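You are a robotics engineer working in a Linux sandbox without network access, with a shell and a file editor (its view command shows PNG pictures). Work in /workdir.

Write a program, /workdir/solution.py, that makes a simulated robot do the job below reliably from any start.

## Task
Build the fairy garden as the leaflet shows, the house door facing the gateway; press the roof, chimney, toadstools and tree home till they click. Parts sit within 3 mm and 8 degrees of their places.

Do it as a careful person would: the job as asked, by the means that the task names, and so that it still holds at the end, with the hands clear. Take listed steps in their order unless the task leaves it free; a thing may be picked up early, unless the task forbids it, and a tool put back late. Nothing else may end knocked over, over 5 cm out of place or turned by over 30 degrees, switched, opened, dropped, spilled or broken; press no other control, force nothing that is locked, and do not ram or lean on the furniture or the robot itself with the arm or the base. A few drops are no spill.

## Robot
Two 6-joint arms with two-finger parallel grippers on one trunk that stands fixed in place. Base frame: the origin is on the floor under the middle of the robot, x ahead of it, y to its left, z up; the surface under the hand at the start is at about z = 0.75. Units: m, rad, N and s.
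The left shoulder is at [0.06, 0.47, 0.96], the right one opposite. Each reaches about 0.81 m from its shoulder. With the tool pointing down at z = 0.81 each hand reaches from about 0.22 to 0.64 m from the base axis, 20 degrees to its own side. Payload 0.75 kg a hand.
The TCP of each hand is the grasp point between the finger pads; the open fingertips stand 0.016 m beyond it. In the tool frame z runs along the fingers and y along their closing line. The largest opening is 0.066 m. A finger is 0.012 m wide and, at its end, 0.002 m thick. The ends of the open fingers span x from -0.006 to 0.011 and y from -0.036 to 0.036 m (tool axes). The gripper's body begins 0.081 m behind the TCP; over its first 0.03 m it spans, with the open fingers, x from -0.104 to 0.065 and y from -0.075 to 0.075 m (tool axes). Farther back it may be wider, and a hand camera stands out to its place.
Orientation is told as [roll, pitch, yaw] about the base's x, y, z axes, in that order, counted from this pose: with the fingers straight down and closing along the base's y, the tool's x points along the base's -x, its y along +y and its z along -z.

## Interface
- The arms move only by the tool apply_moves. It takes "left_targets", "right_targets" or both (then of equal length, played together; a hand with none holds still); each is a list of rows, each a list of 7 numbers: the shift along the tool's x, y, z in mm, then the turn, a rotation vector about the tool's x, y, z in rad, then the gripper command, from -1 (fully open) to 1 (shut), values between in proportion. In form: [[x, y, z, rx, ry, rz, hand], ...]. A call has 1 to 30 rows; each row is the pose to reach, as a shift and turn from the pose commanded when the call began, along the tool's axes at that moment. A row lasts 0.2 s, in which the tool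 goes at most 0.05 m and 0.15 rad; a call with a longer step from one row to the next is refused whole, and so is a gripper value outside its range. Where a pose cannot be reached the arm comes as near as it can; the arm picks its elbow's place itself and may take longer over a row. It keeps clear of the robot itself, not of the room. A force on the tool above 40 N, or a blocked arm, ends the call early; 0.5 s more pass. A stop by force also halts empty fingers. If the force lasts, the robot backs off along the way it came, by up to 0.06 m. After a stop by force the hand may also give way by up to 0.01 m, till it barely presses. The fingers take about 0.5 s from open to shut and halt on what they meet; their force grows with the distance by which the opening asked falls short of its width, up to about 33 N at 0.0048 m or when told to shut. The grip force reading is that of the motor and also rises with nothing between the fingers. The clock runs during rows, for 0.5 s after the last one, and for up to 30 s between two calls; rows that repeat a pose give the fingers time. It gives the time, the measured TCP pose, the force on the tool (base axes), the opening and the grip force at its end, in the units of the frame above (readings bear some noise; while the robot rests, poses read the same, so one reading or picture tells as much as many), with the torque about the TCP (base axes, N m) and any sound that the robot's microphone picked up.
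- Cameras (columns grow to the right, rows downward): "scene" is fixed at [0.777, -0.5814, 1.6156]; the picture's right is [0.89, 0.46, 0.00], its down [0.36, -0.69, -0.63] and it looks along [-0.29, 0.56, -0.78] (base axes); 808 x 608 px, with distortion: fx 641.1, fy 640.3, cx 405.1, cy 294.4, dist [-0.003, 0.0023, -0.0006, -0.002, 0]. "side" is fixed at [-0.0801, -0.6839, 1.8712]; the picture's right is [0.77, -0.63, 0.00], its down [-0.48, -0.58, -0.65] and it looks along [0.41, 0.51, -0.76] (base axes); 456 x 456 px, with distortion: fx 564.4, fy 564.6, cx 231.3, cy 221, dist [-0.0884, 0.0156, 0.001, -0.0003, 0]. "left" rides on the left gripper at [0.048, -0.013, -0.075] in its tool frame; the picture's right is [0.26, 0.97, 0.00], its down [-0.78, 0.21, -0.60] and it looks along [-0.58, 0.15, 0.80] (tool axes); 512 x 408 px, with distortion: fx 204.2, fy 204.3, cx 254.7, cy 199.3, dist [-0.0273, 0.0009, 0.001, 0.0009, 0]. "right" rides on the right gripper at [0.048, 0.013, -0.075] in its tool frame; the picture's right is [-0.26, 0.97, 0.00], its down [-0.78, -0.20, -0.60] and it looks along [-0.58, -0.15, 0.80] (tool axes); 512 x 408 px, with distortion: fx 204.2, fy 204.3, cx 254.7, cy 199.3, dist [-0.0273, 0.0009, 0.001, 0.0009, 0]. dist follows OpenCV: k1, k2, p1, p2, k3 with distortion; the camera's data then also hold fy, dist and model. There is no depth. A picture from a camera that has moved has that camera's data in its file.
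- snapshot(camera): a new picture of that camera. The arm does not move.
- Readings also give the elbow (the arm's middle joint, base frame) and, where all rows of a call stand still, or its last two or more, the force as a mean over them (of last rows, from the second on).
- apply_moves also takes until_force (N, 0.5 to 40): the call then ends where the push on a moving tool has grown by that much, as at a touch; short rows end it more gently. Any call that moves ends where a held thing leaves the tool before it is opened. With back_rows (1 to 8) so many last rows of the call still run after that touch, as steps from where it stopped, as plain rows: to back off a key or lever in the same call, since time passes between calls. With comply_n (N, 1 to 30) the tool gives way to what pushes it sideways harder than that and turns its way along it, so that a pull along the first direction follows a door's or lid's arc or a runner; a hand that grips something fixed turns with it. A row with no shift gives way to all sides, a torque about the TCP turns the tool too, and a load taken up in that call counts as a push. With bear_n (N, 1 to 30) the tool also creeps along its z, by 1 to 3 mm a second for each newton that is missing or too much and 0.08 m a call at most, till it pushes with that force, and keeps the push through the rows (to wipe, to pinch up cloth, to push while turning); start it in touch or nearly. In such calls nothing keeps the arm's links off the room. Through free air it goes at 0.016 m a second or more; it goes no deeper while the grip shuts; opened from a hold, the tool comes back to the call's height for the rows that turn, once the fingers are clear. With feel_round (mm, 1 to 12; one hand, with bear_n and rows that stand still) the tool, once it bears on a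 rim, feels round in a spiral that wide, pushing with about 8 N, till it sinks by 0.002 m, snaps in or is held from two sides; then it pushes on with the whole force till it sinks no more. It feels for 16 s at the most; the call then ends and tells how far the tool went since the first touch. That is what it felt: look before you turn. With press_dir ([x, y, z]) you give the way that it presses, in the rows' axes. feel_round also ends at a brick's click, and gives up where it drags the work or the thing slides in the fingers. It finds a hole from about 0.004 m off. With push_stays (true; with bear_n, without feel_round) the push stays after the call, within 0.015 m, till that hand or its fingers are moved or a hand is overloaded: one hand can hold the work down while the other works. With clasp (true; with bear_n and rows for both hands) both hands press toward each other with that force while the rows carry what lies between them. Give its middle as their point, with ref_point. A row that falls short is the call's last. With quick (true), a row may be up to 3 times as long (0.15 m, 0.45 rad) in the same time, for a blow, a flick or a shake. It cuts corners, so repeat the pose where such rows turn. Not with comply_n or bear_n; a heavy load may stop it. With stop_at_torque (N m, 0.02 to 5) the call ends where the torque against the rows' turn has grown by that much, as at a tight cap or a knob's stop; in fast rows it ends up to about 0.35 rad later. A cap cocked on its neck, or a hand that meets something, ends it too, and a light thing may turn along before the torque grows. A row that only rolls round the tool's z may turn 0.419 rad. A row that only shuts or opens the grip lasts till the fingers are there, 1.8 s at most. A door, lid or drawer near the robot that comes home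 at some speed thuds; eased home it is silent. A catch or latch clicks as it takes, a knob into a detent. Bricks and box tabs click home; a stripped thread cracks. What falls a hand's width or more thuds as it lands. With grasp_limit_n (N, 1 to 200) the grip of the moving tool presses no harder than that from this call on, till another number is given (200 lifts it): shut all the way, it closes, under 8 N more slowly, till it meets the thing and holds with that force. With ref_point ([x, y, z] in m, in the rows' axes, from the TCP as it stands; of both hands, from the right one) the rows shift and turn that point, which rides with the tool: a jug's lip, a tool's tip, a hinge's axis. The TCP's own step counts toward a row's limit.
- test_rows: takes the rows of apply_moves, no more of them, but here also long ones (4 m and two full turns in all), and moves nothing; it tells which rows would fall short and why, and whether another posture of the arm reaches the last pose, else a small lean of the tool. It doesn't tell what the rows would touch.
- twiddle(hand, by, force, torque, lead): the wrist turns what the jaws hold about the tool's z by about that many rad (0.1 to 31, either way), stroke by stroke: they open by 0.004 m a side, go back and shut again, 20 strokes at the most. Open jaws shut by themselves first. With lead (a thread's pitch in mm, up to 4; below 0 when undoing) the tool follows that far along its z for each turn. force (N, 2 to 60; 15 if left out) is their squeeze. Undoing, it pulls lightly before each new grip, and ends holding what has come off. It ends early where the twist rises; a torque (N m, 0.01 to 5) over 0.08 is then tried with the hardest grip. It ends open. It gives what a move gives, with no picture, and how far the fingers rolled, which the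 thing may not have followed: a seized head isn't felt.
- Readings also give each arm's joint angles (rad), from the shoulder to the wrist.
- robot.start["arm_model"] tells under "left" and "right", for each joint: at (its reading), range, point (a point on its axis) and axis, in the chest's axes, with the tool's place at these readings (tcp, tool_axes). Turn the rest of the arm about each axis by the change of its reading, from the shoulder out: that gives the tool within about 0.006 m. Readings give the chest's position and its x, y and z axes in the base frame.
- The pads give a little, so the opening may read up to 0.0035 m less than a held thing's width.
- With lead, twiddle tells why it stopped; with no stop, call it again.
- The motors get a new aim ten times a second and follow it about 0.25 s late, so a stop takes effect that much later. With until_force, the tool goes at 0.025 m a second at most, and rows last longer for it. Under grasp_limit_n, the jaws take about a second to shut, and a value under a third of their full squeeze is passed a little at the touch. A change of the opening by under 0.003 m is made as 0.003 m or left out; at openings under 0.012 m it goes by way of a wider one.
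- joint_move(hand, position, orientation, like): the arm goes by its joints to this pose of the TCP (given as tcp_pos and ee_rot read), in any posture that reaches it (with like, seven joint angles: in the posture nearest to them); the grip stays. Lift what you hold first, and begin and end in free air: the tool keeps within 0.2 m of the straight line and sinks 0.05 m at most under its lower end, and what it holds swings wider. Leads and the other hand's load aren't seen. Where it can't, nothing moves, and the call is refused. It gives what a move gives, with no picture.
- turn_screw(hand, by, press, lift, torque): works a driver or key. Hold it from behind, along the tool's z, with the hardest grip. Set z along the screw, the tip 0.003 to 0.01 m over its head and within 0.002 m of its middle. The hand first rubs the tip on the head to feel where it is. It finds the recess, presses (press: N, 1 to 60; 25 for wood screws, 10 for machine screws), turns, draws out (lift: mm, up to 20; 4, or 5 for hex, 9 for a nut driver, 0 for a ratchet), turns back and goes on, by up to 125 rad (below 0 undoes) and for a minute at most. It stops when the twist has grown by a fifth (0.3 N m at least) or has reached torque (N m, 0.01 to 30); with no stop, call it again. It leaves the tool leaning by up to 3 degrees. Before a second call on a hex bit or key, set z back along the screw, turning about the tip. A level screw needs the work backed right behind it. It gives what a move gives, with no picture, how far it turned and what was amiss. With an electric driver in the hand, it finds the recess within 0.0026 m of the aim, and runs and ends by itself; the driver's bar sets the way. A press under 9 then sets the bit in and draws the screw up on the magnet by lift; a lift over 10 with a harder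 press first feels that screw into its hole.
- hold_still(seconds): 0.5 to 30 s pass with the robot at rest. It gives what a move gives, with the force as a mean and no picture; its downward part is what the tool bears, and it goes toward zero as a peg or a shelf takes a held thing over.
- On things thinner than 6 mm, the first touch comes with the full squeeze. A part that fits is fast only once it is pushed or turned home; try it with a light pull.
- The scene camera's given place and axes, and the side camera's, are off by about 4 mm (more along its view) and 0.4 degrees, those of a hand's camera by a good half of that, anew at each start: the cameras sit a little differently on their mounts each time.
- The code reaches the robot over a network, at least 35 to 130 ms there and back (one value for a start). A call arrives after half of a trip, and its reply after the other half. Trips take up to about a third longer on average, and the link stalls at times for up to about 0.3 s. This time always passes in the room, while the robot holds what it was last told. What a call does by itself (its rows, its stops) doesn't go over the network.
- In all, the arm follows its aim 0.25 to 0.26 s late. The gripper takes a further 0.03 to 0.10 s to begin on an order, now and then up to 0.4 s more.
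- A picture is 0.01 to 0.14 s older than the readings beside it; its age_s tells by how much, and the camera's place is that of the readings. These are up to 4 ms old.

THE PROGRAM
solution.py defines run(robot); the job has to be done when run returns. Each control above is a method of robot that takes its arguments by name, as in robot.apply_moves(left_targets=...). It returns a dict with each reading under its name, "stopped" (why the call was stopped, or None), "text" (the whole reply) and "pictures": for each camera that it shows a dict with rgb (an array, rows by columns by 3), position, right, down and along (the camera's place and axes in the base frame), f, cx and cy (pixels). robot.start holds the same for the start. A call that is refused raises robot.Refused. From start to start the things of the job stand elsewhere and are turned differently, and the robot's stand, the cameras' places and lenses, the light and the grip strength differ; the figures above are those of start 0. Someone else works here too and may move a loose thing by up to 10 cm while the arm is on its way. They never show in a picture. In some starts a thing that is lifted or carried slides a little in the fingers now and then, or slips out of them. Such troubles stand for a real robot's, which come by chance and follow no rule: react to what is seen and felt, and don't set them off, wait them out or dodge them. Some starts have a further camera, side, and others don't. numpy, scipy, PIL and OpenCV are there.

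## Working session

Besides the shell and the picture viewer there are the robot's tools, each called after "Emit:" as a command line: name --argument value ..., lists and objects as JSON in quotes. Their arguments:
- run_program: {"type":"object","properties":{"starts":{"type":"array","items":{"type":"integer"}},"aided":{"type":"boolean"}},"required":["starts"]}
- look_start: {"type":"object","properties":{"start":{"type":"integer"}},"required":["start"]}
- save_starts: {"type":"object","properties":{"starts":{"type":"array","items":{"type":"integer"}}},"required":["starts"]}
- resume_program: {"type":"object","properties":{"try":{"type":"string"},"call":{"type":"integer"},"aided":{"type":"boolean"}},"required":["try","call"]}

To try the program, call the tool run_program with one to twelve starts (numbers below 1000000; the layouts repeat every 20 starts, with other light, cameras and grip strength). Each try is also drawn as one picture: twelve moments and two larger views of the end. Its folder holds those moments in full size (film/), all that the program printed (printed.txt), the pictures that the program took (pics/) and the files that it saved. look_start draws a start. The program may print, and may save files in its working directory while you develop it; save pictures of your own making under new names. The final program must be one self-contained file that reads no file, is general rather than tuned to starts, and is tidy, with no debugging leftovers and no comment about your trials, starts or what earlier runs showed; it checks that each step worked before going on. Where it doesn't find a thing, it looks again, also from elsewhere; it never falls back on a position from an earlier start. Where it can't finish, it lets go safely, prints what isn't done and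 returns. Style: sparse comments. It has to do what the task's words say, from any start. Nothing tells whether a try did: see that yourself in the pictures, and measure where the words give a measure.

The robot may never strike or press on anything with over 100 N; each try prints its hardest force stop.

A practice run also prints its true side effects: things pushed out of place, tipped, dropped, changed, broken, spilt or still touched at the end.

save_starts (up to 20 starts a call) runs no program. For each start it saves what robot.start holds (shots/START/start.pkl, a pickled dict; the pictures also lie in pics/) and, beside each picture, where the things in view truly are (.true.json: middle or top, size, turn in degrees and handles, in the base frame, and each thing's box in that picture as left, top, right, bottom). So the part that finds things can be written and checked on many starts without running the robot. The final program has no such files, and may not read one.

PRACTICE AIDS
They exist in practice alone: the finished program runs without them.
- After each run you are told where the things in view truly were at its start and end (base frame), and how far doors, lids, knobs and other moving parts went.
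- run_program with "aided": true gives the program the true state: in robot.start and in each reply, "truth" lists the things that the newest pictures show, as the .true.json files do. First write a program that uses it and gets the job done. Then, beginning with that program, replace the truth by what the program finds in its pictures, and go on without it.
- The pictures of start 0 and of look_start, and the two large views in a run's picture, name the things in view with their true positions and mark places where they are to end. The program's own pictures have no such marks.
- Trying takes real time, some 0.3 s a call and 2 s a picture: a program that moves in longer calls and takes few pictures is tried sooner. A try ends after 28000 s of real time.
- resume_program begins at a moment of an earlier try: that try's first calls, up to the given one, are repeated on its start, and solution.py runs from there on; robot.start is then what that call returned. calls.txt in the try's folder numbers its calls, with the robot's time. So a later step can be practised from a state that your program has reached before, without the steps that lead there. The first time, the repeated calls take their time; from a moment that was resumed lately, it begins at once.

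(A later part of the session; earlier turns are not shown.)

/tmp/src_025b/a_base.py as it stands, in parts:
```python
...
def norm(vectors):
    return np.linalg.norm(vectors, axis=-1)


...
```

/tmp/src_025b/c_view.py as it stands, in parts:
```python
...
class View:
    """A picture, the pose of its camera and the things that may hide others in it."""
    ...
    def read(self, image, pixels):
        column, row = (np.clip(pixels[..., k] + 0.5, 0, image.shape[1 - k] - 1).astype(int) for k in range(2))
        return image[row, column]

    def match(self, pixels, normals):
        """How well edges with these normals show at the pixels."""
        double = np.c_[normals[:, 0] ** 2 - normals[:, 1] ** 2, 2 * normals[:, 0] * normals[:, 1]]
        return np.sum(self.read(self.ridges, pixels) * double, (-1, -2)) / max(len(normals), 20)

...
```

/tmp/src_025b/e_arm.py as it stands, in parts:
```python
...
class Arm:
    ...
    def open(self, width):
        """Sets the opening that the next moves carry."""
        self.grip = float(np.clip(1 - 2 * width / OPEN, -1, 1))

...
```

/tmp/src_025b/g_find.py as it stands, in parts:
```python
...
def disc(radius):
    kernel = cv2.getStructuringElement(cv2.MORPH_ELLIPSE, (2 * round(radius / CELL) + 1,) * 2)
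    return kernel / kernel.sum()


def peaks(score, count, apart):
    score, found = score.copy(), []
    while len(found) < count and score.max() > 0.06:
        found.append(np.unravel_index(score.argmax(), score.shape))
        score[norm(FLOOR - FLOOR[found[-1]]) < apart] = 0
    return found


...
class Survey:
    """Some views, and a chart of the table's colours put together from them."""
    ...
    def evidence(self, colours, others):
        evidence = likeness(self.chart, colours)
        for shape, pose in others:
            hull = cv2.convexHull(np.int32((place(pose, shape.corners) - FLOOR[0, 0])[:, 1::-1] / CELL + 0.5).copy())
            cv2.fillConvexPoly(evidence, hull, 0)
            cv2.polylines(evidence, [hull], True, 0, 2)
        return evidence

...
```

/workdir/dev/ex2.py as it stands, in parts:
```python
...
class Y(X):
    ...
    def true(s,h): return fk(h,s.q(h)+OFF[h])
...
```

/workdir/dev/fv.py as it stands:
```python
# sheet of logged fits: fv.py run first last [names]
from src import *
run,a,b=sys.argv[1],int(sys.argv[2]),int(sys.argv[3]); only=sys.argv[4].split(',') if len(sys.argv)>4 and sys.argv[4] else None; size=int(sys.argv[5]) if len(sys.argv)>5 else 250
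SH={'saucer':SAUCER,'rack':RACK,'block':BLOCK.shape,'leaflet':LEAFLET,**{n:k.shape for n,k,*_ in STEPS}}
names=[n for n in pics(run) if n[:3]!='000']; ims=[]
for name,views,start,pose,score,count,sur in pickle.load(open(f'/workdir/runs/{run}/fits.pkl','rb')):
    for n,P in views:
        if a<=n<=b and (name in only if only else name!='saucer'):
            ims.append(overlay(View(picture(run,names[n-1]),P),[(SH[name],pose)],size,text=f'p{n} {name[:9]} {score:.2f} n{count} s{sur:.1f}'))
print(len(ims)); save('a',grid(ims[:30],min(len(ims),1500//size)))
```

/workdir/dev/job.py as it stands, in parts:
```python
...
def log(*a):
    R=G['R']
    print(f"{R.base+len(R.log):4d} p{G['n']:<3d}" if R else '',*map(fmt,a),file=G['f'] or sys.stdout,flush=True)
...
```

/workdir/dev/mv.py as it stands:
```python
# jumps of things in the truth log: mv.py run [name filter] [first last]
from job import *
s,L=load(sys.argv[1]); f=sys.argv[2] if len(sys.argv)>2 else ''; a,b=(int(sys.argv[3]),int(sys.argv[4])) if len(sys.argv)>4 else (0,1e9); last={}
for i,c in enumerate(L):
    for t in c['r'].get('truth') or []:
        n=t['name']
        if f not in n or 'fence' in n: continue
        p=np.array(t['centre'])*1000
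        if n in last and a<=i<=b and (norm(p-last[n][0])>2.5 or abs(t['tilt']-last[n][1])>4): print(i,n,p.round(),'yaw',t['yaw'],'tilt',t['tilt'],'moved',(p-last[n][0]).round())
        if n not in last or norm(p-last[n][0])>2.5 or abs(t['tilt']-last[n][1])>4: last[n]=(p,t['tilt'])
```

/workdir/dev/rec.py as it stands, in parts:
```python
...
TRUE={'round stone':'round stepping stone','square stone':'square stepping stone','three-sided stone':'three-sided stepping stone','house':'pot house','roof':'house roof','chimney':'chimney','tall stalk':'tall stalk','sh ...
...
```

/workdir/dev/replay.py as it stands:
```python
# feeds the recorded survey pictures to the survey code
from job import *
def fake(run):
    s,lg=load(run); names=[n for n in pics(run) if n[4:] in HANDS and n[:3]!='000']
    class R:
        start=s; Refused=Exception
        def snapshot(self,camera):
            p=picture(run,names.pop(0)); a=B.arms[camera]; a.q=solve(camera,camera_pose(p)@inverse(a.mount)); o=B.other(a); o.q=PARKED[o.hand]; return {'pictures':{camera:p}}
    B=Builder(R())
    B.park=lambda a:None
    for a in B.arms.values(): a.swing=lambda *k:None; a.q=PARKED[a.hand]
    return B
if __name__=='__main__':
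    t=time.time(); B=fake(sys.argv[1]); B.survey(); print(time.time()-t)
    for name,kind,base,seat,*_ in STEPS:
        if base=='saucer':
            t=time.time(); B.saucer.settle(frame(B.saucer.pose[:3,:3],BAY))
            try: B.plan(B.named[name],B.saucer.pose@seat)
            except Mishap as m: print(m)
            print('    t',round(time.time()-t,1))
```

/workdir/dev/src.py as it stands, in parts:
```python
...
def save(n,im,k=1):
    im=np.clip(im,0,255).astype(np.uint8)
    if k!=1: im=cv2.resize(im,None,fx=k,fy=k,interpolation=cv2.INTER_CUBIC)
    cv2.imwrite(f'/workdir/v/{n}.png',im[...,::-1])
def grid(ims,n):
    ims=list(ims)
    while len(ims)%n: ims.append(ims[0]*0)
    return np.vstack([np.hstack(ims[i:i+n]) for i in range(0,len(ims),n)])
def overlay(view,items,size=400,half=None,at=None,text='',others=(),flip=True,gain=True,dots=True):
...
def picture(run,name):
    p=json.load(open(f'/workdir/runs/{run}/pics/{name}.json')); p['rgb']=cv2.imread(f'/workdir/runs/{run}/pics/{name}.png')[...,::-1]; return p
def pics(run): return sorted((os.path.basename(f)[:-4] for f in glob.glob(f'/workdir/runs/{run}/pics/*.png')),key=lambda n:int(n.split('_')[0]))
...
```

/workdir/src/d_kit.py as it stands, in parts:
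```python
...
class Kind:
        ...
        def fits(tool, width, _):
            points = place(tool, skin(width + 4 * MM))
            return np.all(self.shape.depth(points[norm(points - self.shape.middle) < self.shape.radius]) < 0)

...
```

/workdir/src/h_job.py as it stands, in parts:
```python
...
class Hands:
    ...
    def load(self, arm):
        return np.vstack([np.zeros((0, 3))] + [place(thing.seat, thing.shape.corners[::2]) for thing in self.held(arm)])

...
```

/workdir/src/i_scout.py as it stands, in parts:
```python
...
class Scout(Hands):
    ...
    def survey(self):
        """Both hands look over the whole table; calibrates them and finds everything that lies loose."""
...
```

View /workdir/v/a.png

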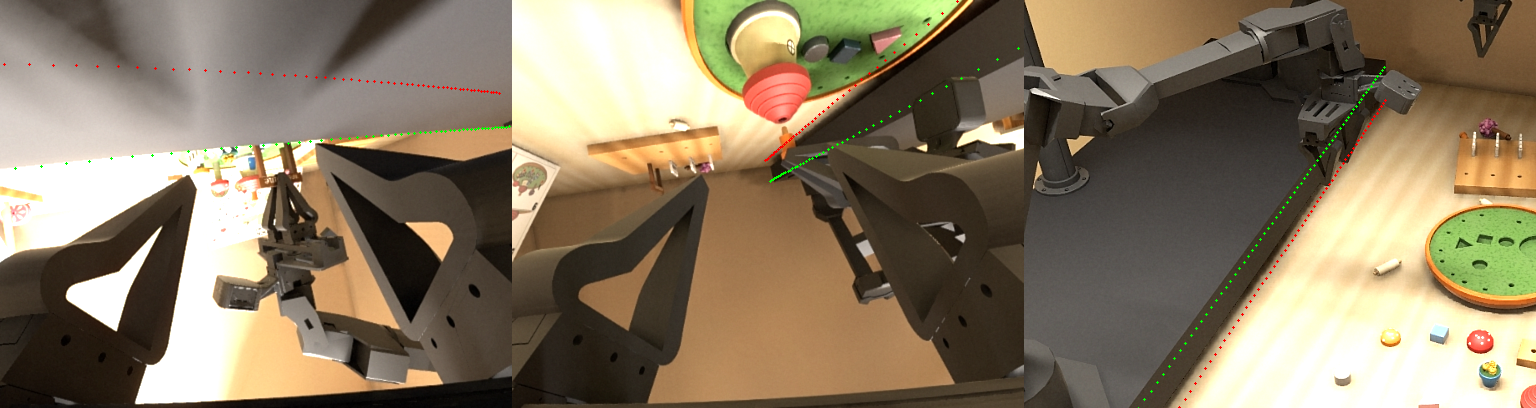

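```bash
cd /workdir; export OMP_NUM_THREADS=1 OPENBLAS_NUM_THREADS=1; python dev/mv.py 027_start66 "short"; awk '$1<=125' runs/027_start66/dev.txt | grep -v "found\|risk" | cut -c1-140; grep "found short" runs/027_start66/dev.txt | cut -c1-100; echo; python dev/mv.py 027_start67 "house" 0 420; awk '$1>=255 && $1<=410' runs/027_start67/dev.txt | grep -v "found\|risk\|press \|study\|examine" | cut -c1-150
```

```text
70 short stalk [215.  37. 758.] yaw 30.0 tilt 90 moved [-130.  -47.    1.]
71 short stalk [205.  31. 758.] yaw 30.0 tilt 90 moved [-10.  -6.   0.]
  36 p16  rack 0.63 leaflet 0.70
  36 p16  bay [543.7 55.4 750.0] [360.0 20.0 750.0] 4.53 ['flower pot']
  39 p17  study flower pot 1.82/9 1.10/20 0.55/403 0.38/474 0.33/478
  39 p17    examine 0.78
  39 p17  direct flower pot right 0.02 left 0.1 0.0 right 0.0 0.0
  39 p17    via right 0.03 0.00 [480.0 -180.0 750.0]
  41 p18    aim 0.83 [2.2 2.9 2.7]
  49 p18  pick flower pot right tilt 2.23 off [0.3 0.5 -0.3 -7.5 -0.1 3.8] width 28.00 32.00
  56 p18  put flower pot [-0.3 -0.3 -1.7 -3.7 -3.5 8.1] [-1.6 -1.2 4.1]
  70 p19  rim left 0.03 6.70 [0.9 -0.0 2.6 -5.1 -5.8 -1.4]
  71 p19     # left hand out of reach, approached as far as the arm can row 13 (row 13: the arm would meet the robot's body; short by 0.006 
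  71 p19    dragged [-2.0 -1.8 1.9 4.2 22.1 -11.6] [10.0 -3.3 1.0] 6.70
  95 p29  ===== round stone clock 166.10 cpu 29
  97 p30  study round stone 1.26/5 0.57/6 -0.01/221 -0.04/228 -0.14/150
  97 p30    examine 0.62
  97 p30  direct round stone right 25.78 left inf 0.0 right 1.8 0.1
  97 p30    via right 4.84 2.56 [540.0 -90.0 750.0]
 100 p31    aim 0.75 [-2.1 -2.3 3.0]
 108 p31  pick round stone right tilt 49.89 off [-1.1 -0.3 0.0 7.6 2.0 -9.7] width 23.00 24.00
 115 p31  put round stone [0.4 0.2 -0.7 10.0 2.5 0.7] [-4.7 -1.7 4.0]
 120 p32  study round stone 1.65/3 0.73/4 0.19/87 0.18/87 -0.02/27
 120 p32    examine 0.79
 120 p32  direct round stone right 0.41 left inf 0.0 right 0.2 0.1
 122 p33    aim 0.65 [-0.3 -0.3 2.3]
  36 p16  found short stalk 1.03 [741.0 -14.5 757.3] 89.78
 520 p120 found short stalk 0.82 [218.2 17.9 757.5] 90.35

269 pot house [ 714. -244.  777.] yaw -12.0 tilt 0 moved [-16.  -6.   0.]
324 pot house [ 705. -248.  786.] yaw -11.0 tilt 0 moved [-9. -4.  9.]
325 pot house [ 580. -292.  777.] yaw 172.0 tilt 0 moved [-125.  -44.   -9.]
383 pot house [ 580. -293.  797.] yaw 171.0 tilt 1 moved [ 0. -1. 20.]
384 pot house [414.  59. 825.] yaw -88.0 tilt 0 moved [-166.  352.   28.]
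389 pot house [416.  59. 823.] yaw -89.0 tilt 1 moved [ 2.  0. -2.]
390 pot house [415.  57. 820.] yaw -89.0 tilt 1 moved [-1. -2. -3.]
395 pot house [415.  60. 819.] yaw -89.0 tilt 2 moved [ 0.  3. -1.]
399 pot house [414.  59. 813.] yaw -89.0 tilt 2 moved [-1. -1. -6.]
400 pot house [413.  58. 809.] yaw -89.0 tilt 2 moved [-1. -1. -4.]
401 pot house [413.  57. 806.] yaw -89.0 tilt 1 moved [ 0. -1. -3.]
402 pot house [413.  56. 817.] yaw -89.0 tilt 2 moved [ 0. -1. 11.]
403 pot house [414.  57. 828.] yaw -89.0 tilt 1 moved [ 1.  1. 11.]
405 pot house [414.  58. 825.] yaw -89.0 tilt 1 moved [ 0.  1. -3.]
406 pot house [413.  57. 821.] yaw -89.0 tilt 1 moved [-1. -1. -4.]
408 pot house [414.  57. 816.] yaw -89.0 tilt 1 moved [ 1.  0. -5.]
412 pot house [414.  58. 812.] yaw -89.0 tilt 1 moved [ 0.  1. -4.]
413 pot house [414.  58. 809.] yaw -89.0 tilt 1 moved [ 0.  0. -3.]
414 pot house [414.  58. 806.] yaw -89.0 tilt 1 moved [ 0.  0. -3.]
417 pot house [413.  57. 812.] yaw -89.0 tilt 2 moved [-1. -1.  6.]
418 pot house [414.  57. 825.] yaw -89.0 tilt 1 moved [ 1.  0. 13.]
419 pot house [414.  60. 824.] yaw -89.0 tilt 2 moved [ 0.  3. -1.]
 257 p59  door 340 0.14 0.00
 259 p60  door 290 6.09 2.68
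 259 p60  direct house left inf left inf 0.0 right 1.2 0.2
 259 p60    via right 3.94 1.63 [540.0 -90.0 750.0]
 261 p61    aim 0.68 [-0.8 1.8 1.6]
 269 p61  pick house right tilt 39.64 off [-0.2 0.1 -0.6 -3.7 3.9 6.7] width 45.20 46.00
 270 p61  STOP stopped in row 6 (right hand): the held thing left the tool; the commanded pose is now the measured one
 270 p61  MISHAP stopped in row 6 (right hand): the held thing left the tool; the commanded pose is now the measured one
 314 p79  door 220 9.45 3.65
 314 p79  direct house left inf left inf 0.0 right 0.7 0.2
 314 p79    via right 3.34 1.04 [540.0 -330.0 750.0]
 316 p80    aim 0.66 [-0.5 0.7 1.9]
 324 p80  pick house right tilt 34.56 off [0.4 0.1 0.1 -2.3 0.2 3.8] width 45.40 46.00
 326 p80  STOP stopped in row 9 (right hand): the held thing left the tool; the commanded pose is now the measured one
 326 p80  MISHAP stopped in row 9 (right hand): the held thing left the tool; the commanded pose is now the measured one
 369 p98  door 0 0.00 0.00
 371 p99  door 350 0.49 -0.08
 373 p100 door 70 8.18 2.85
 373 p100 direct house right 0.30 left inf 0.0 right 0.0 0.2
 375 p101   aim 0.68 [-2.5 -0.6 3.6]
 383 p101 pick house right tilt 19.31 off [0.9 -0.2 -0.3 12.6 -0.1 -0.8] width 46.70 46.00
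 388 p103   regain 1.20 1.20 1.20 1.20 1.21 [0.8 -1.8 3.1 -21.8 26.6 -21.0]
 388 p103   in hand 0.74 [0.9 -1.3 2.1 -3.7 6.7 -5.8] [0.0 0.0 0.0]
 395 p105   regain 1.25 1.25 1.25 1.25 0.84 [0.0 -1.8 2.7 -20.4 23.9 -19.3]
 395 p105   in hand 0.76 [0.1 -1.5 1.8 -4.6 9.4 -6.3] [0.0 0.0 0.0]
 399 p105   at [0.0 0.0] [1.1 2.5 10.2 20.1 -6.2 -7.0] | true-est [-0.2 0.1 -0.2] yaw 6 tilt 2 z 39.0
 402 p105   in [-0.6 -0.3 7.8 10.5 -0.8 -7.4] [-0.9 -1.9 -0.5]
```

```bash
cd /workdir; export OMP_NUM_THREADS=1 OPENBLAS_NUM_THREADS=1; awk '$1>=425 && $1<=520' runs/027_start67/dev.txt | grep -v "found\|risk\|press " | cut -c1-150 | head -28; python dev/fv.py 027_start67 109 116 roof,house 250
```

```text
 425 p109   regain 1.28 1.28 1.28 1.26 1.28 [-0.3 -1.7 3.2 -19.9 5.0 -22.2]
 425 p109   in hand 0.75 [0.0 -1.4 2.4 -5.5 -4.1 -7.9] [0.0 0.0 0.0]
 428 p109   at [0.0 0.0] [0.3 -0.5 1.0 9.4 -6.8 -4.3] | true-est [-0.9 -0.1 0.0] yaw 6 tilt 2 z 30.0
 431 p109   in [0.2 -0.0 3.2 13.4 -9.8 -3.9] [0.0 0.7 2.1]
 438 p111   left False 0.77 [-0.9 -0.6 -0.6 -4.4 16.4 10.0] | true-est [-0.1 -1.0 0.0] yaw 6 tilt 0 z 21.0
 438 p111 ===== roof clock 679.90 cpu 88
 441 p112 study roof 1.20/5 0.64/8 0.61/11 0.15/57 0.09/62
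 441 p112   examine 0.74
 441 p112 direct roof right 0.64 left inf 0.1 right 0.0 0.4
 443 p113   aim 0.73 [-0.5 3.8 -8.3]
 452 p113 pick roof right tilt 20.25 off [-0.1 0.8 1.7 5.4 -2.1 -0.9] width 58.30 58.00
 457 p115   in hand 0.77 [-0.7 -1.0 -1.1 4.3 0.7 -1.2] [-0.5 -0.4 0.3]
 464 p117   in hand 0.79 [-0.2 -1.3 -0.9 5.0 -0.7 -1.7] [0.0 -0.1 0.2]
 467 p117   at [0.0 0.0] [2.3 1.6 8.9 24.3 3.3 -1.2] | true-est [-0.1 -0.6 0.6] yaw 20 tilt 0 z 84.0
 470 p117   in [2.5 2.1 15.4 32.9 2.0 -2.3] [-2.4 -4.2 14.8]
 477 p119   in hand 0.77 [-0.0 -1.2 -1.7 11.8 8.9 -4.8] [0.6 0.3 0.3]
 480 p119   at [0.0 0.0] [1.0 2.0 9.3 -1.4 -21.6 2.6] | true-est [0.1 -0.4 0.0] yaw 20 tilt 1 z 83.0
 483 p119   in [3.1 4.4 15.2 11.4 -32.6 2.1] [-0.4 -2.0 13.3]
 491 p121   in hand 0.76 [-0.0 -1.5 -2.5 1.5 29.5 0.3] [0.5 0.3 0.2]
 494 p121   at [0.0 0.0] [1.2 1.8 8.4 13.4 18.2 0.8] | true-est [-0.2 -0.2 1.0] yaw 20 tilt 1 z 84.0
 497 p121   in [1.7 2.5 15.1 17.4 15.4 0.3] [-2.1 -3.7 13.5]
 505 p123   in hand 0.75 [-0.2 -1.3 -3.4 11.9 30.4 -4.5] [0.6 0.4 0.2]
 508 p123   at [1.2 0.0] [1.8 1.8 8.1 6.1 -25.5 -6.5] | true-est [-0.1 -0.4 0.3] yaw 21 tilt 0 z 84.0
 511 p123   in [4.1 3.5 15.0 14.3 -30.9 -7.3] [-1.4 -3.3 14.1]
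 519 p125   regain 1.33 1.32 1.33 1.32 1.00 [-0.1 -1.7 -4.6 11.2 46.3 8.0]
 519 p125   in hand 0.76 [0.0 -1.4 -4.8 1.6 47.5 -0.1] [0.7 0.4 0.4]
18
```

View /workdir/v/a.png

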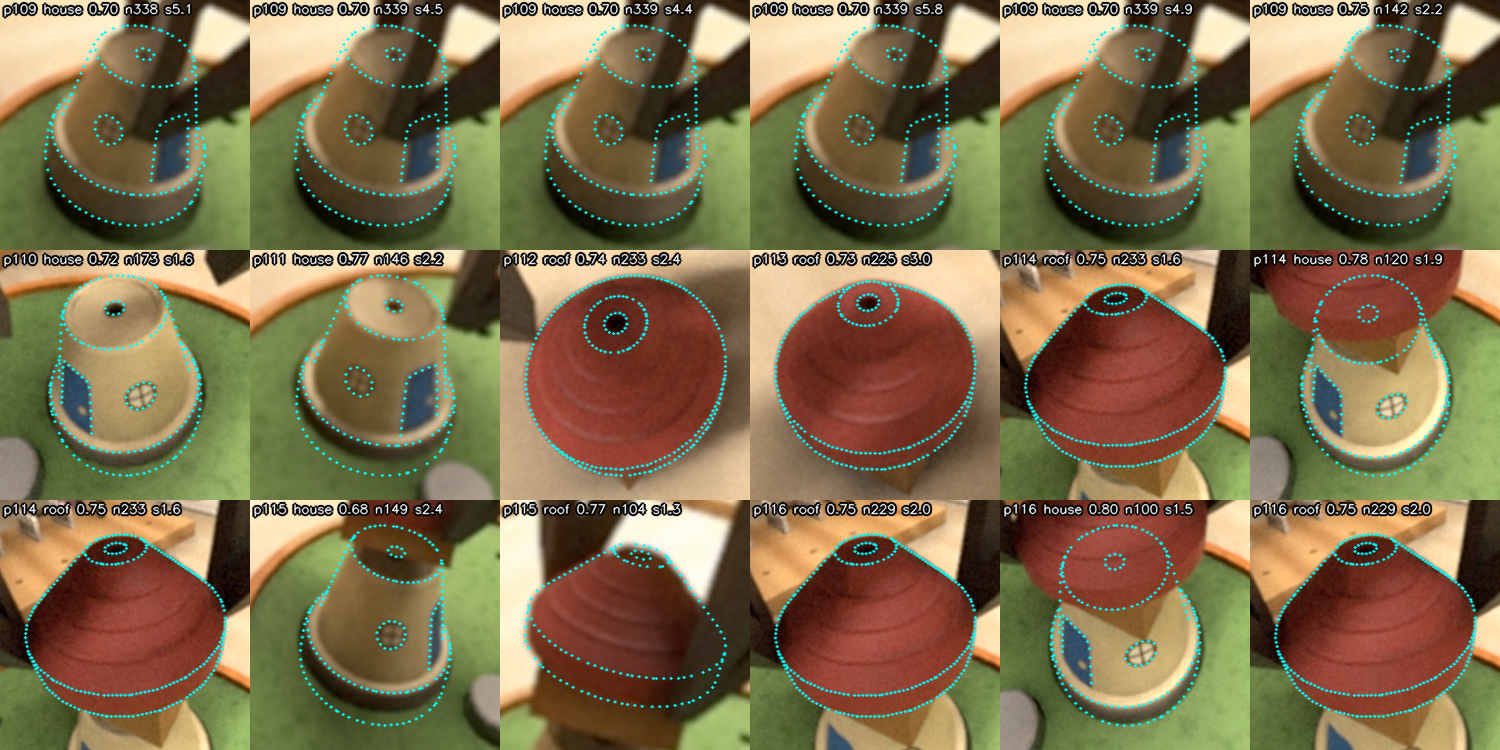

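```bash
cd /workdir; export OMP_NUM_THREADS=1 OPENBLAS_NUM_THREADS=1; python - <<'E'
import json,glob
for k in range(20):
    for f in glob.glob(f'shots/{k}/**/*scene*.true.json',recursive=True)[:1]:
        T=json.load(open(f)); T=T if isinstance(T,list) else list(T.values())[0]
        print(k,[(t['tilt'],t['foot_top_z'][0]) for t in T if t['name']=='house roof'],end='; ')
E
echo; awk '$1>=590 && $1<=650' runs/027_start71/dev.txt | grep -v "found\|risk\|press " | cut -c1-150 | head -24; python dev/mv.py 027_start73 "tall" 0 540 | tail -12;  awk '/===== tall/,/MISHAP/' runs/027_start73/dev.txt | grep -v "found\|risk" | cut -c1-150 | head -24
```

```text
 596 p131 study tree 1.39/11 1.38/11 1.11/9 1.08/15 0.99/16
 596 p131   examine 0.73
 596 p131 direct tree left inf left inf 0.5 right inf 0.6
 596 p131   wedged left inf [0.0 0.0 0.0 0.0 0.0 0.0] None None
 596 p131   via left inf inf None
 596 p131 MISHAP the tree can't be gripped
 604 p132 study tree 1.38/2 1.36/2 1.36/3 1.16/6 1.15/6
 604 p132   examine 0.72
 604 p132 direct tree left inf left inf 0.5 right inf 0.6
 604 p132   wedged left inf [0.0 0.0 0.0 0.0 0.0 0.0] None None
 604 p132   via left inf inf None
 604 p132 rake left 2.42 [-0.0 -1.0 0.0] [0.0 30.8 -7.5]
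 607 p133   aim 0.50 [-0.6 -2.4 3.9]
 619 p134 study tree 1.40/11 1.39/11 1.13/13 1.12/13 1.03/14
 619 p134   examine 0.74
 619 p134 direct tree left inf left inf 0.5 right inf 0.6
 619 p134   wedged left inf [0.0 0.0 0.0 0.0 0.0 0.0] None None
 619 p134   via left inf inf None
 619 p134 rake left 3.54 [-0.0 -1.0 0.0] [0.0 30.3 -6.9]
 622 p135   aim 0.79 [-0.8 0.7 -0.7]
 634 p136 study tree 1.34/8 1.33/9 1.32/9 1.06/12 1.05/12
 634 p136   examine 0.70
 634 p136 direct tree left inf left inf 0.5 right inf 0.6
 634 p136   wedged left inf [0.0 0.0 0.0 0.0 0.0 0.0] None None
435 tall stalk [414. -36. 826.] yaw 162.0 tilt 178 moved [ 0. -1. -4.]
436 tall stalk [414. -35. 823.] yaw 162.0 tilt 178 moved [ 0.  1. -3.]
437 tall stalk [414. -35. 820.] yaw 162.0 tilt 178 moved [ 0.  0. -3.]
441 tall stalk [414. -36. 814.] yaw 162.0 tilt 178 moved [ 0. -1. -6.]
443 tall stalk [413. -37. 808.] yaw 162.0 tilt 178 moved [-1. -1. -6.]
444 tall stalk [413. -36. 805.] yaw 162.0 tilt 178 moved [ 0.  1. -3.]
445 tall stalk [413. -35. 801.] yaw 162.0 tilt 178 moved [ 0.  1. -4.]
467 tall stalk [415. -33. 802.] yaw 163.0 tilt 173 moved [2. 2. 1.]
471 tall stalk [416. -31. 802.] yaw 163.0 tilt 167 moved [1. 2. 0.]
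473 tall stalk [417. -28. 802.] yaw 163.0 tilt 159 moved [1. 3. 0.]
474 tall stalk [417. -26. 802.] yaw 163.0 tilt 154 moved [0. 2. 0.]
475 tall stalk [400. -15. 787.] yaw -137.0 tilt 90 moved [-17.  11. -15.]
 414 p91  ===== tall stalk clock 594.40 cpu 50
 417 p92  study tall stalk 1.01/3 1.01/1 1.00/1 1.00/3 0.99/3
 417 p92    examine 0.63 0.61
 417 p92  direct tall stalk left 1.76 left 0.0 0.6 right inf 0.0
 419 p93    aim 0.67 [-0.3 0.6 0.7]
 427 p93  pick tall stalk left tilt 25.09 off [0.8 0.3 -0.7 -3.3 -3.0 1.1] width 13.70 14.80
 433 p95    in hand 0.76 [1.9 0.6 0.9 4.9 -21.7 -8.9] [0.0 0.0 0.0]
 441 p97    in hand 0.71 [0.3 0.3 0.5 1.5 -11.6 -1.7] [0.0 0.0 0.0]
 443 p97    at [0.0 0.0] [0.7 -3.3 4.2 -5.9 10.2 -2.7] | true-est [-0.2 -0.3 1.5] yaw -103 tilt 178 z 36.0
 446 p97    in [-0.0 -0.2 0.8 8.3 12.9 -1.3] [-1.4 3.8 3.1]
 447 p97    press 8 -0.05 [0.2 1.8 10.2] False
 448 p97    press 11 -0.12 [-1.4 4.3 15.8] False
 449 p97    press 14 -0.09 [-0.6 3.0 17.1] False
 450 p97    press 17 0.40 [-2.1 4.5 21.6] False
 451 p97    press 20 0.47 [0.0 2.1 24.6] False
 452 p97    press 23 0.62 [-1.1 5.0 26.4] False
 453 p97    press 26 2.79 [3.5 -1.6 26.4] False
 459 p99    left False 0.76 [0.1 0.4 -0.2 0.5 -0.7 1.4] | true-est [-0.1 -0.2 2.3] yaw -101 tilt 180 z 24.0
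 462 p100   left False 0.75 [-0.2 0.4 0.8 4.8 6.2 -0.0] | true-est [-0.1 -0.2 2.3] yaw -101 tilt 180 z 24.0
 470 p100   press 8 0.08 [2.9 2.2 11.8] False
 471 p100   press 12 0.44 [0.3 0.1 15.0] False
 472 p100   press 16 0.59 [0.9 1.7 20.4] False
 473 p100   press 20 1.22 [3.3 4.3 21.8] False
 474 p100   press 24 1.87 [-0.2 0.4 24.5] FalseTraceback (most recent call last):
  File "<stdin>", line 5, in <module>
TypeError: 'float' object is not iterable
```

```bash
cd /workdir; export OMP_NUM_THREADS=1 OPENBLAS_NUM_THREADS=1; grep -h "bay\|found orange\|study orange" runs/027_start73/dev.txt | cut -c1-150 | head -9; grep -h "found tree" runs/027_start71/dev.txt | cut -c1-100; cat > dev/t.py <<'E'
from job import *
run='027_start73'
names=[n for n in pics(run) if n[:3]!='000']
F=pickle.load(open(f'/workdir/runs/{run}/fits.pkl','rb')); ims=[]
for nm,v,st,pose,s,c,su in F:
    if nm=='tall stalk' and v[0][0] in (92,96,97): ims.append(overlay(View(picture(run,names[v[0][0]-1]),v[0][1]),[(TALL_STALK.shape,pose)],300,text=f'{v[0][0]} {s:.2f}'))
ims=ims[:5]
import re
ns=[int(l[6:9]) for l in open(f'/workdir/runs/{run}/dev.txt') if 'study orange' in l][:3]
for n in ns: ims.append(cv2.resize(picture(run,names[n-1])['rgb'][:408,52:460],(300,300)))
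run='027_start66'; names=[n for n in pics(run) if n[:3]!='000']
for n in (2,3): ims.append(cv2.resize(picture(run,names[n-1])['rgb'][:408,52:460],(300,300)))
save('a',grid(ims,5))
for k in range(20):
    import glob
    for f in glob.glob(f'/workdir/shots/{k}/**/*scene*.true.json',recursive=True)[:1]:
        T=json.load(open(f)); T=[v for v in T.values() if isinstance(v,list) and isinstance(v[0],dict)][0] if isinstance(T,dict) else T
        print(k,[(t['tilt'],t['foot_top_z'][0]) for t in T if t['name']=='house roof'],end='; ')
E
python dev/t.py
```

```text
  36 p16  found orange cap 0.78 [458.0 -394.4 750.1] 0.05
  36 p16  bay [559.5 141.4 750.0] [360.0 20.0 750.0] 9.03 ['square stone', 'three-sided stone', 'house', 'flower pot']
 928 p138 study orange cap 0.64/3 0.35/43 0.33/47 0.57/1 0.12/36
 930 p139 study orange cap 0.73/21 0.37/48 0.34/71 0.50/20 0.21/67
 933 p140 study orange cap 0.46/6 0.18/53 0.38/17 0.34/18 0.03/64
 935 p141 study orange cap 0.70/4 0.53/14 0.52/1 0.25/46 0.35/16
 974 p157 found orange cap 0.78 [456.0 -394.6 750.0] 0.24
 976 p158 study orange cap 0.75/3 0.62/3 0.60/23 0.30/51 0.39/23
 978 p159 study orange cap 0.73/18 0.35/67 0.32/91 0.52/18 0.21/63
  36 p16  found tree 1.34 [771.8 419.5 756.2] 81.23
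0 [(0, 0.75)]; 1 [(28, 0.739)]; 2 [(22, 0.742)]; 3 [(0, 0.75)]; 4 [(0, 0.75)]; 5 [(0, 0.75)]; 6 [(26, 0.741)]; 7 [(0, 0.759)]; 8 [(0, 0.75)]; 9 [(23, 0.74)]; 10 [(0, 0.75)]; 11 [(0, 0.75)]; 12 [(0, 0.75)]; 13 [(0, 0.75)]; 14 [(0, 0.75)]; 15 [(0, 0.75)]; 16 [(0, 0.75)]; 17 [(0, 0.75)]; 18 [(20, 0.742)]; 19 [(0, 0.75)]; 
```

View /workdir/v/a.png

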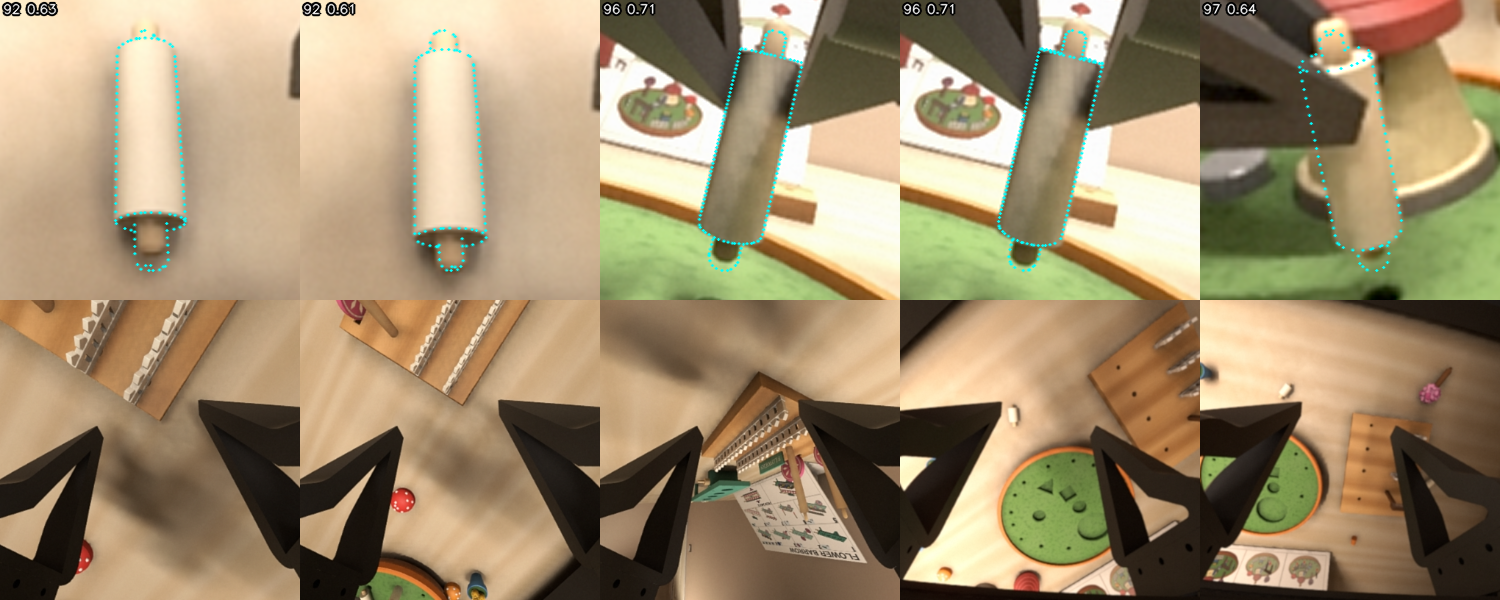

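```bash
cd /workdir; export OMP_NUM_THREADS=1 OPENBLAS_NUM_THREADS=1; cat > dev/t.py <<'E'
from job import *
import glob,re
rows={}
for d in sorted(glob.glob('/workdir/runs/0[12]*')):
    try: L=open(d+'/dev.txt').read().split('\n')
    except: continue
    run=d.split('/')[-1]
    if run[:3] not in('013','014','025','027'): continue
    s,lg=load(run); T={}
    for r in [s]+[c['r'] for c in lg[:36]]:
        for t in r.get('truth') or []: T.setdefault(t['name'],np.array(t['centre'])*1000)
    seen=set()
    for l in L:
        m=re.match(r'\s*(\d+) p\d+\s+found (.*?) (-?[\d.]+) \[(.*?)\]',l)
        if m and m[2] not in seen:
            seen.add(m[2]); n=TRUE.get(m[2]); e=norm((np.array(m[4].split(),float)-T[n])[:2]) if n in T else 0
            rows.setdefault(m[2],[]).append((float(m[3]),e,run[-2:]))
for k,v in rows.items(): print(k,len(v),'lowest good',sorted(r for r,e,_ in v if e<42)[:6],'BAD',[(r,u) for r,e,u in v if e>=42])
E
python dev/t.py
cat > dev/t2.py <<'E'
from replay import *
run,name=sys.argv[1:3]
B=fake(run); kind=B.named[name].kind
old=Survey.find
def find(s,k,others,count=5):
    r=old(s,k,others,count)
    if k is kind:
        thick=np.sort(np.ptp(k.shape.corners,axis=0))[1]/2; ev=s.evidence(k.colours,others); e2=cv2.filter2D(ev,-1,disc(thick))
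        print([( (FLOOR[c][:2]*1000).round().tolist(),round(float(e2[c]),2)) for c in peaks(e2*(FLOOR[...,1]>-0.52),14,0.025)])
        print([(round(a,2),(p[:2,3]*1000).round().tolist()) for a,p in old(s,k,others,14)[:8]])
        save(sys.argv[3],np.hstack([np.uint8(np.clip(128+s.chart*(100,200,200),0,255)),np.uint8(np.dstack([ev]*3)*255)])[::-1,::-1])
    return r
Survey.find=find; src.log=lambda *a:None; B.survey()
E
python dev/t2.py 027_start66 "short stalk" b & python dev/t2.py 027_start73 "orange cap" c; wait; python -c "
import cv2,numpy as np; cv2.imwrite('v/a.png',cv2.resize(np.vstack([cv2.imread('v/b.png'),cv2.imread('v/c.png')]),None,fx=1.5,fy=1.5))"
```

```text
roof 14 lowest good [1.5, 1.51, 1.67, 1.79, 1.8, 1.81] BAD []
red cap 14 lowest good [1.73, 1.8, 1.83, 1.83, 1.84, 1.84] BAD []
square stone 14 lowest good [1.48, 1.49, 1.49, 1.52, 1.55, 1.57] BAD []
three-sided stone 14 lowest good [1.04, 1.18, 1.31, 1.33, 1.37, 1.38] BAD []
flower pot 14 lowest good [1.65, 1.67, 1.68, 1.68, 1.73, 1.77] BAD []
tree 14 lowest good [1.09, 1.14, 1.22, 1.25, 1.27, 1.28] BAD []
house 14 lowest good [1.24, 1.24, 1.25, 1.26, 1.3, 1.33] BAD []
round stone 14 lowest good [1.34, 1.36, 1.37, 1.41, 1.46, 1.51] BAD []
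block 14 lowest good [0.51, 1.1, 1.45, 1.46, 1.58, 1.68] BAD []
orange cap 14 lowest good [1.22, 1.36, 1.37, 1.38, 1.4, 1.41] BAD [(0.78, '73')]
chimney 14 lowest good [1.23, 1.28, 1.32, 1.33, 1.33, 1.35] BAD []
tall stalk 14 lowest good [1.14, 1.15, 1.17, 1.22, 1.22, 1.22] BAD []
short stalk 14 lowest good [1.05, 1.09, 1.11, 1.24, 1.26, 1.27] BAD [(1.03, '66')]
[([458.0, -438.0], 0.75), ([455.0, -463.0], 0.7), ([458.0, -410.0], 0.66), ([453.0, -488.0], 0.62), ([453.0, -515.0], 0.55), ([295.0, -98.0], 0.53), ([460.0, -385.0], 0.45), ([378.0, 235.0], 0.39), ([673.0, 60.0], 0.33), ([685.0, 82.0], 0.27), ([638.0, -45.0], 0.24), ([660.0, 37.0], 0.24), ([700.0, 147.0], 0.24), ([550.0, 275.0], 0.24)]
[(np.float64(1.38), [294.0, -97.0]), (np.float64(1.25), [297.0, -99.0]), (np.float64(0.79), [458.0, -395.0]), (np.float64(0.79), [381.0, 232.0]), (np.float64(0.71), [458.0, -397.0]), (np.float64(0.62), [460.0, -393.0]), (np.float64(0.6), [380.0, 237.0]), (np.float64(0.58), [635.0, -52.0])]
[([348.0, 87.0], 0.65), ([740.0, -108.0], 0.51), ([738.0, 117.0], 0.48), ([738.0, 90.0], 0.47), ([738.0, 32.0], 0.46), ([738.0, -0.0], 0.45), ([740.0, -135.0], 0.45), ([738.0, 62.0], 0.44), ([735.0, 220.0], 0.44), ([738.0, -45.0], 0.43), ([738.0, -83.0], 0.43), ([740.0, -183.0], 0.41), ([735.0, 185.0], 0.4), ([735.0, 147.0], 0.37)]
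[(np.float64(0.99), [332.0, 98.0]), (np.float64(0.99), [365.0, 79.0]), (np.float64(0.97), [746.0, -14.0]), (np.float64(0.96), [746.0, -112.0]), (np.float64(0.94), [332.0, 99.0]), (np.float64(0.91), [747.0, -50.0]), (np.float64(0.88), [749.0, -21.0]), (np.float64(0.83), [747.0, -31.0])]
```

View /workdir/v/a.png

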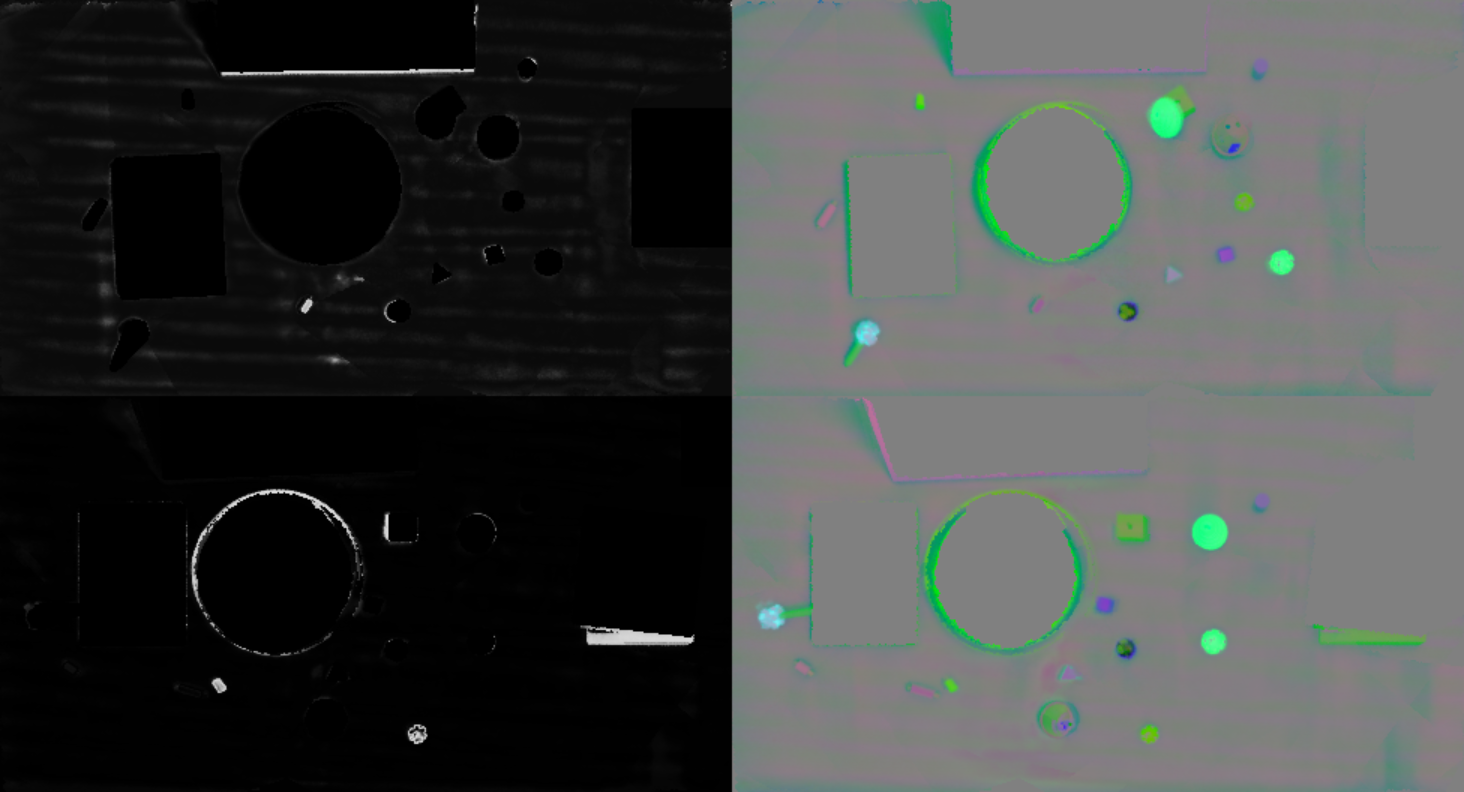

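```bash
cd /workdir; export OMP_NUM_THREADS=1 OPENBLAS_NUM_THREADS=1; cat > dev/t2.py <<'E'
from replay import *
run,name=sys.argv[1:3]
B=fake(run); kind=B.named[name].kind
old=Survey.rate; ims=[]
def rate(s,k,pose,view,others):
    r=old(s,k,pose,view,others)
    if k is kind and len(ims)<6: ims.append(overlay(view,[(k.shape,r[0])],250,text=f'{r[1]:.2f}'))
    return r
Survey.rate=rate; src.log=lambda *a:None; B.survey(); save('a',grid(ims,6))
E
python dev/t2.py 027_start66 "short stalk"
```

```text
(no output)
```

View /workdir/v/a.png

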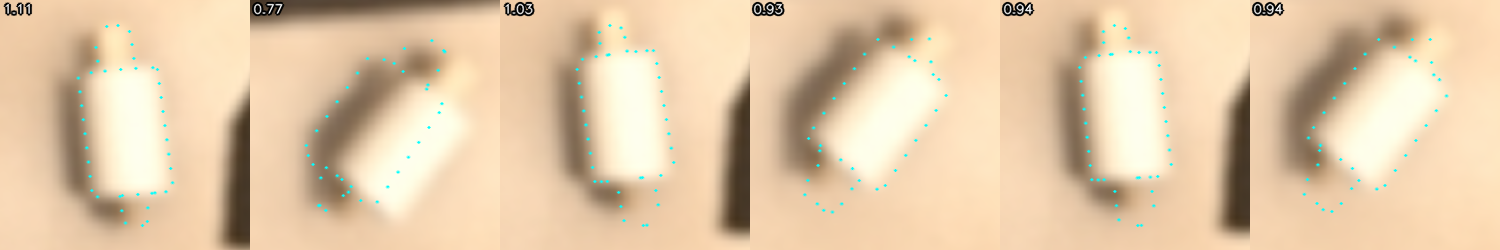

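```bash
cd /workdir; export OMP_NUM_THREADS=1 OPENBLAS_NUM_THREADS=1; for s in 65 72; do awk '/===== square/,/MISHAP/' runs/027_start$s/dev.txt | grep "direct\|pick\|hand\|regain\|in \[\|MISHAP" | cut -c1-140; done; for s in 65 66 67 68 69 70 72 74; do awk '/===== house/,/===== roof/' runs/027_start$s/dev.txt | grep "at \[\|left F\|pick" | sed -e 's/.*| true-est//' -e 's/.*pick house//' -e 's/off.*width/w/' | tr '\n' ';' | cut -c1-230; echo; done; python dev/mv.py 027_start67 "pot house" 430 | tail -3; python - <<'E'
import pickle
s,L=pickle.load(open('runs/027_start69/log.pkl','rb')); last=None
for i,c in enumerate(L):
    T={t['name']:t for t in c['r'].get('truth') or []}
    if 'pot house' in T and 'garden saucer' in T and i>230:
        y=T['pot house']['yaw']-T['garden saucer']['yaw']
        if last is None or abs(y-last)>1: print(i,y,T['pot house']['centre'][2],end='; '); last=y
E
grep "=====" runs/027_start69/dev.txt | cut -c1-30 | head -7 | tr '\n' ';'
```

```text
 135 p39  direct square stone right 0.18 left inf 0.0 right 0.1 0.1
 145 p40  pick square stone right tilt 3.01 off [1.1 -0.5 0.8 2.9 1.7 3.5] width 20.80 22.00
 150 p42    in hand 0.82 [1.6 0.5 2.5 -0.1 -15.1 2.2] [0.0 0.0 0.0]
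 157 p44    in hand 0.82 [3.0 0.9 -2.6 -1.5 -9.0 0.7] [0.0 0.0 0.0]
 157 p44  MISHAP the square stone has turned in the fingers
 154 p40  direct square stone left 0.11 left 0.1 0.0 right inf 0.1
 165 p41  pick square stone left tilt 2.76 off [-0.8 0.4 0.7 -5.4 -3.5 -1.0] width 20.80 22.00
 170 p43    in hand 0.83 [0.4 -0.4 -3.7 2.4 -12.7 1.7] [0.0 0.0 0.0]
 170 p43  MISHAP the square stone has turned in the fingers
 right tilt 32.51 w 45.90 46.00; [-0.6 -1.0 -0.0] yaw 4 tilt 2 z 35.0; [0.2 -1.3 0.4] yaw 4 tilt 2 z 31.0; [-0.0 -1.2 0.0] yaw 5 tilt 0 z 21.0;

 right tilt 18.23 w 45.50 46.00; [0.3 -0.3 0.6] yaw 5 tilt 2 z 37.0; [0.2 -0.1 0.0] yaw 5 tilt 2 z 32.0; [0.2 -0.9 0.7] yaw 5 tilt 3 z 30.0; [1.0 -0.4 0.0] yaw 5 tilt 0 z 21.0;

 right tilt 39.64 w 45.20 46.00; right tilt 34.56 w 45.40 46.00; right tilt 19.31 w 46.70 46.00; [-0.2 0.1 -0.2] yaw 6 tilt 2 z 39.0; [0.2 0.1 0.6] yaw 6 tilt 1 z 31.0; [-0.9 -0.1 0.0] yaw 6 tilt 2 z 30.0; [-0.1 -1.0 0.0] yaw 6 ti

 right tilt 19.88 w 44.30 46.00; [-0.3 0.9 1.1] yaw 5 tilt 1 z 32.0; [-0.0 -0.1 0.4] yaw 5 tilt 1 z 32.0; [-0.0 -0.8 0.0] yaw 6 tilt 0 z 21.0;

 right tilt 30.85 w 48.20 46.00; [-0.4 0.2 1.1] yaw 5 tilt 1 z 30.0; [-1.1 -1.6 0.0] yaw 10 tilt 0 z 21.0;

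 right tilt 34.41 w 45.20 46.00; [-0.2 -0.5 0.3] yaw 3 tilt 0 z 35.0; [1.0 -0.4 0.0] yaw 3 tilt 0 z 21.0;

 right tilt 19.94 w 45.20 46.00; [-0.3 0.5 1.0] yaw 6 tilt 1 z 31.0; [-0.0 0.4 0.0] yaw 6 tilt 0 z 21.0;

 right tilt 30.63 w 45.60 46.00; [-0.5 -0.3 0.4] yaw 2 tilt 1 z 31.0; [-0.4 -0.4 0.7] yaw 2 tilt 0 z 32.0; [1.0 0.6 0.0] yaw 2 tilt 0 z 21.0;

430 pot house [414.  58. 801.] yaw -89.0 tilt 2 moved [ 0.  0. -5.]
431 pot house [413.  57. 798.] yaw -89.0 tilt 1 moved [-1. -1. -3.]
515 pot house [415.  59. 798.] yaw -89.0 tilt 1 moved [2. 2. 0.]
231 174.0 0.777; 242 15.0 0.875; 243 5.0 0.831; 260 7.0 0.804; 263 10.0 0.798;  116 p31  ===== round stone cl; 152 p39  ===== square stone c; 189 p47  ===== three-sided st; 225 p55  ===== house clock 32; 267 p64  ===== roof clock 390; 306 p72  ===== chimney clock ; 345 p80  ===== tall stalk clo;
```

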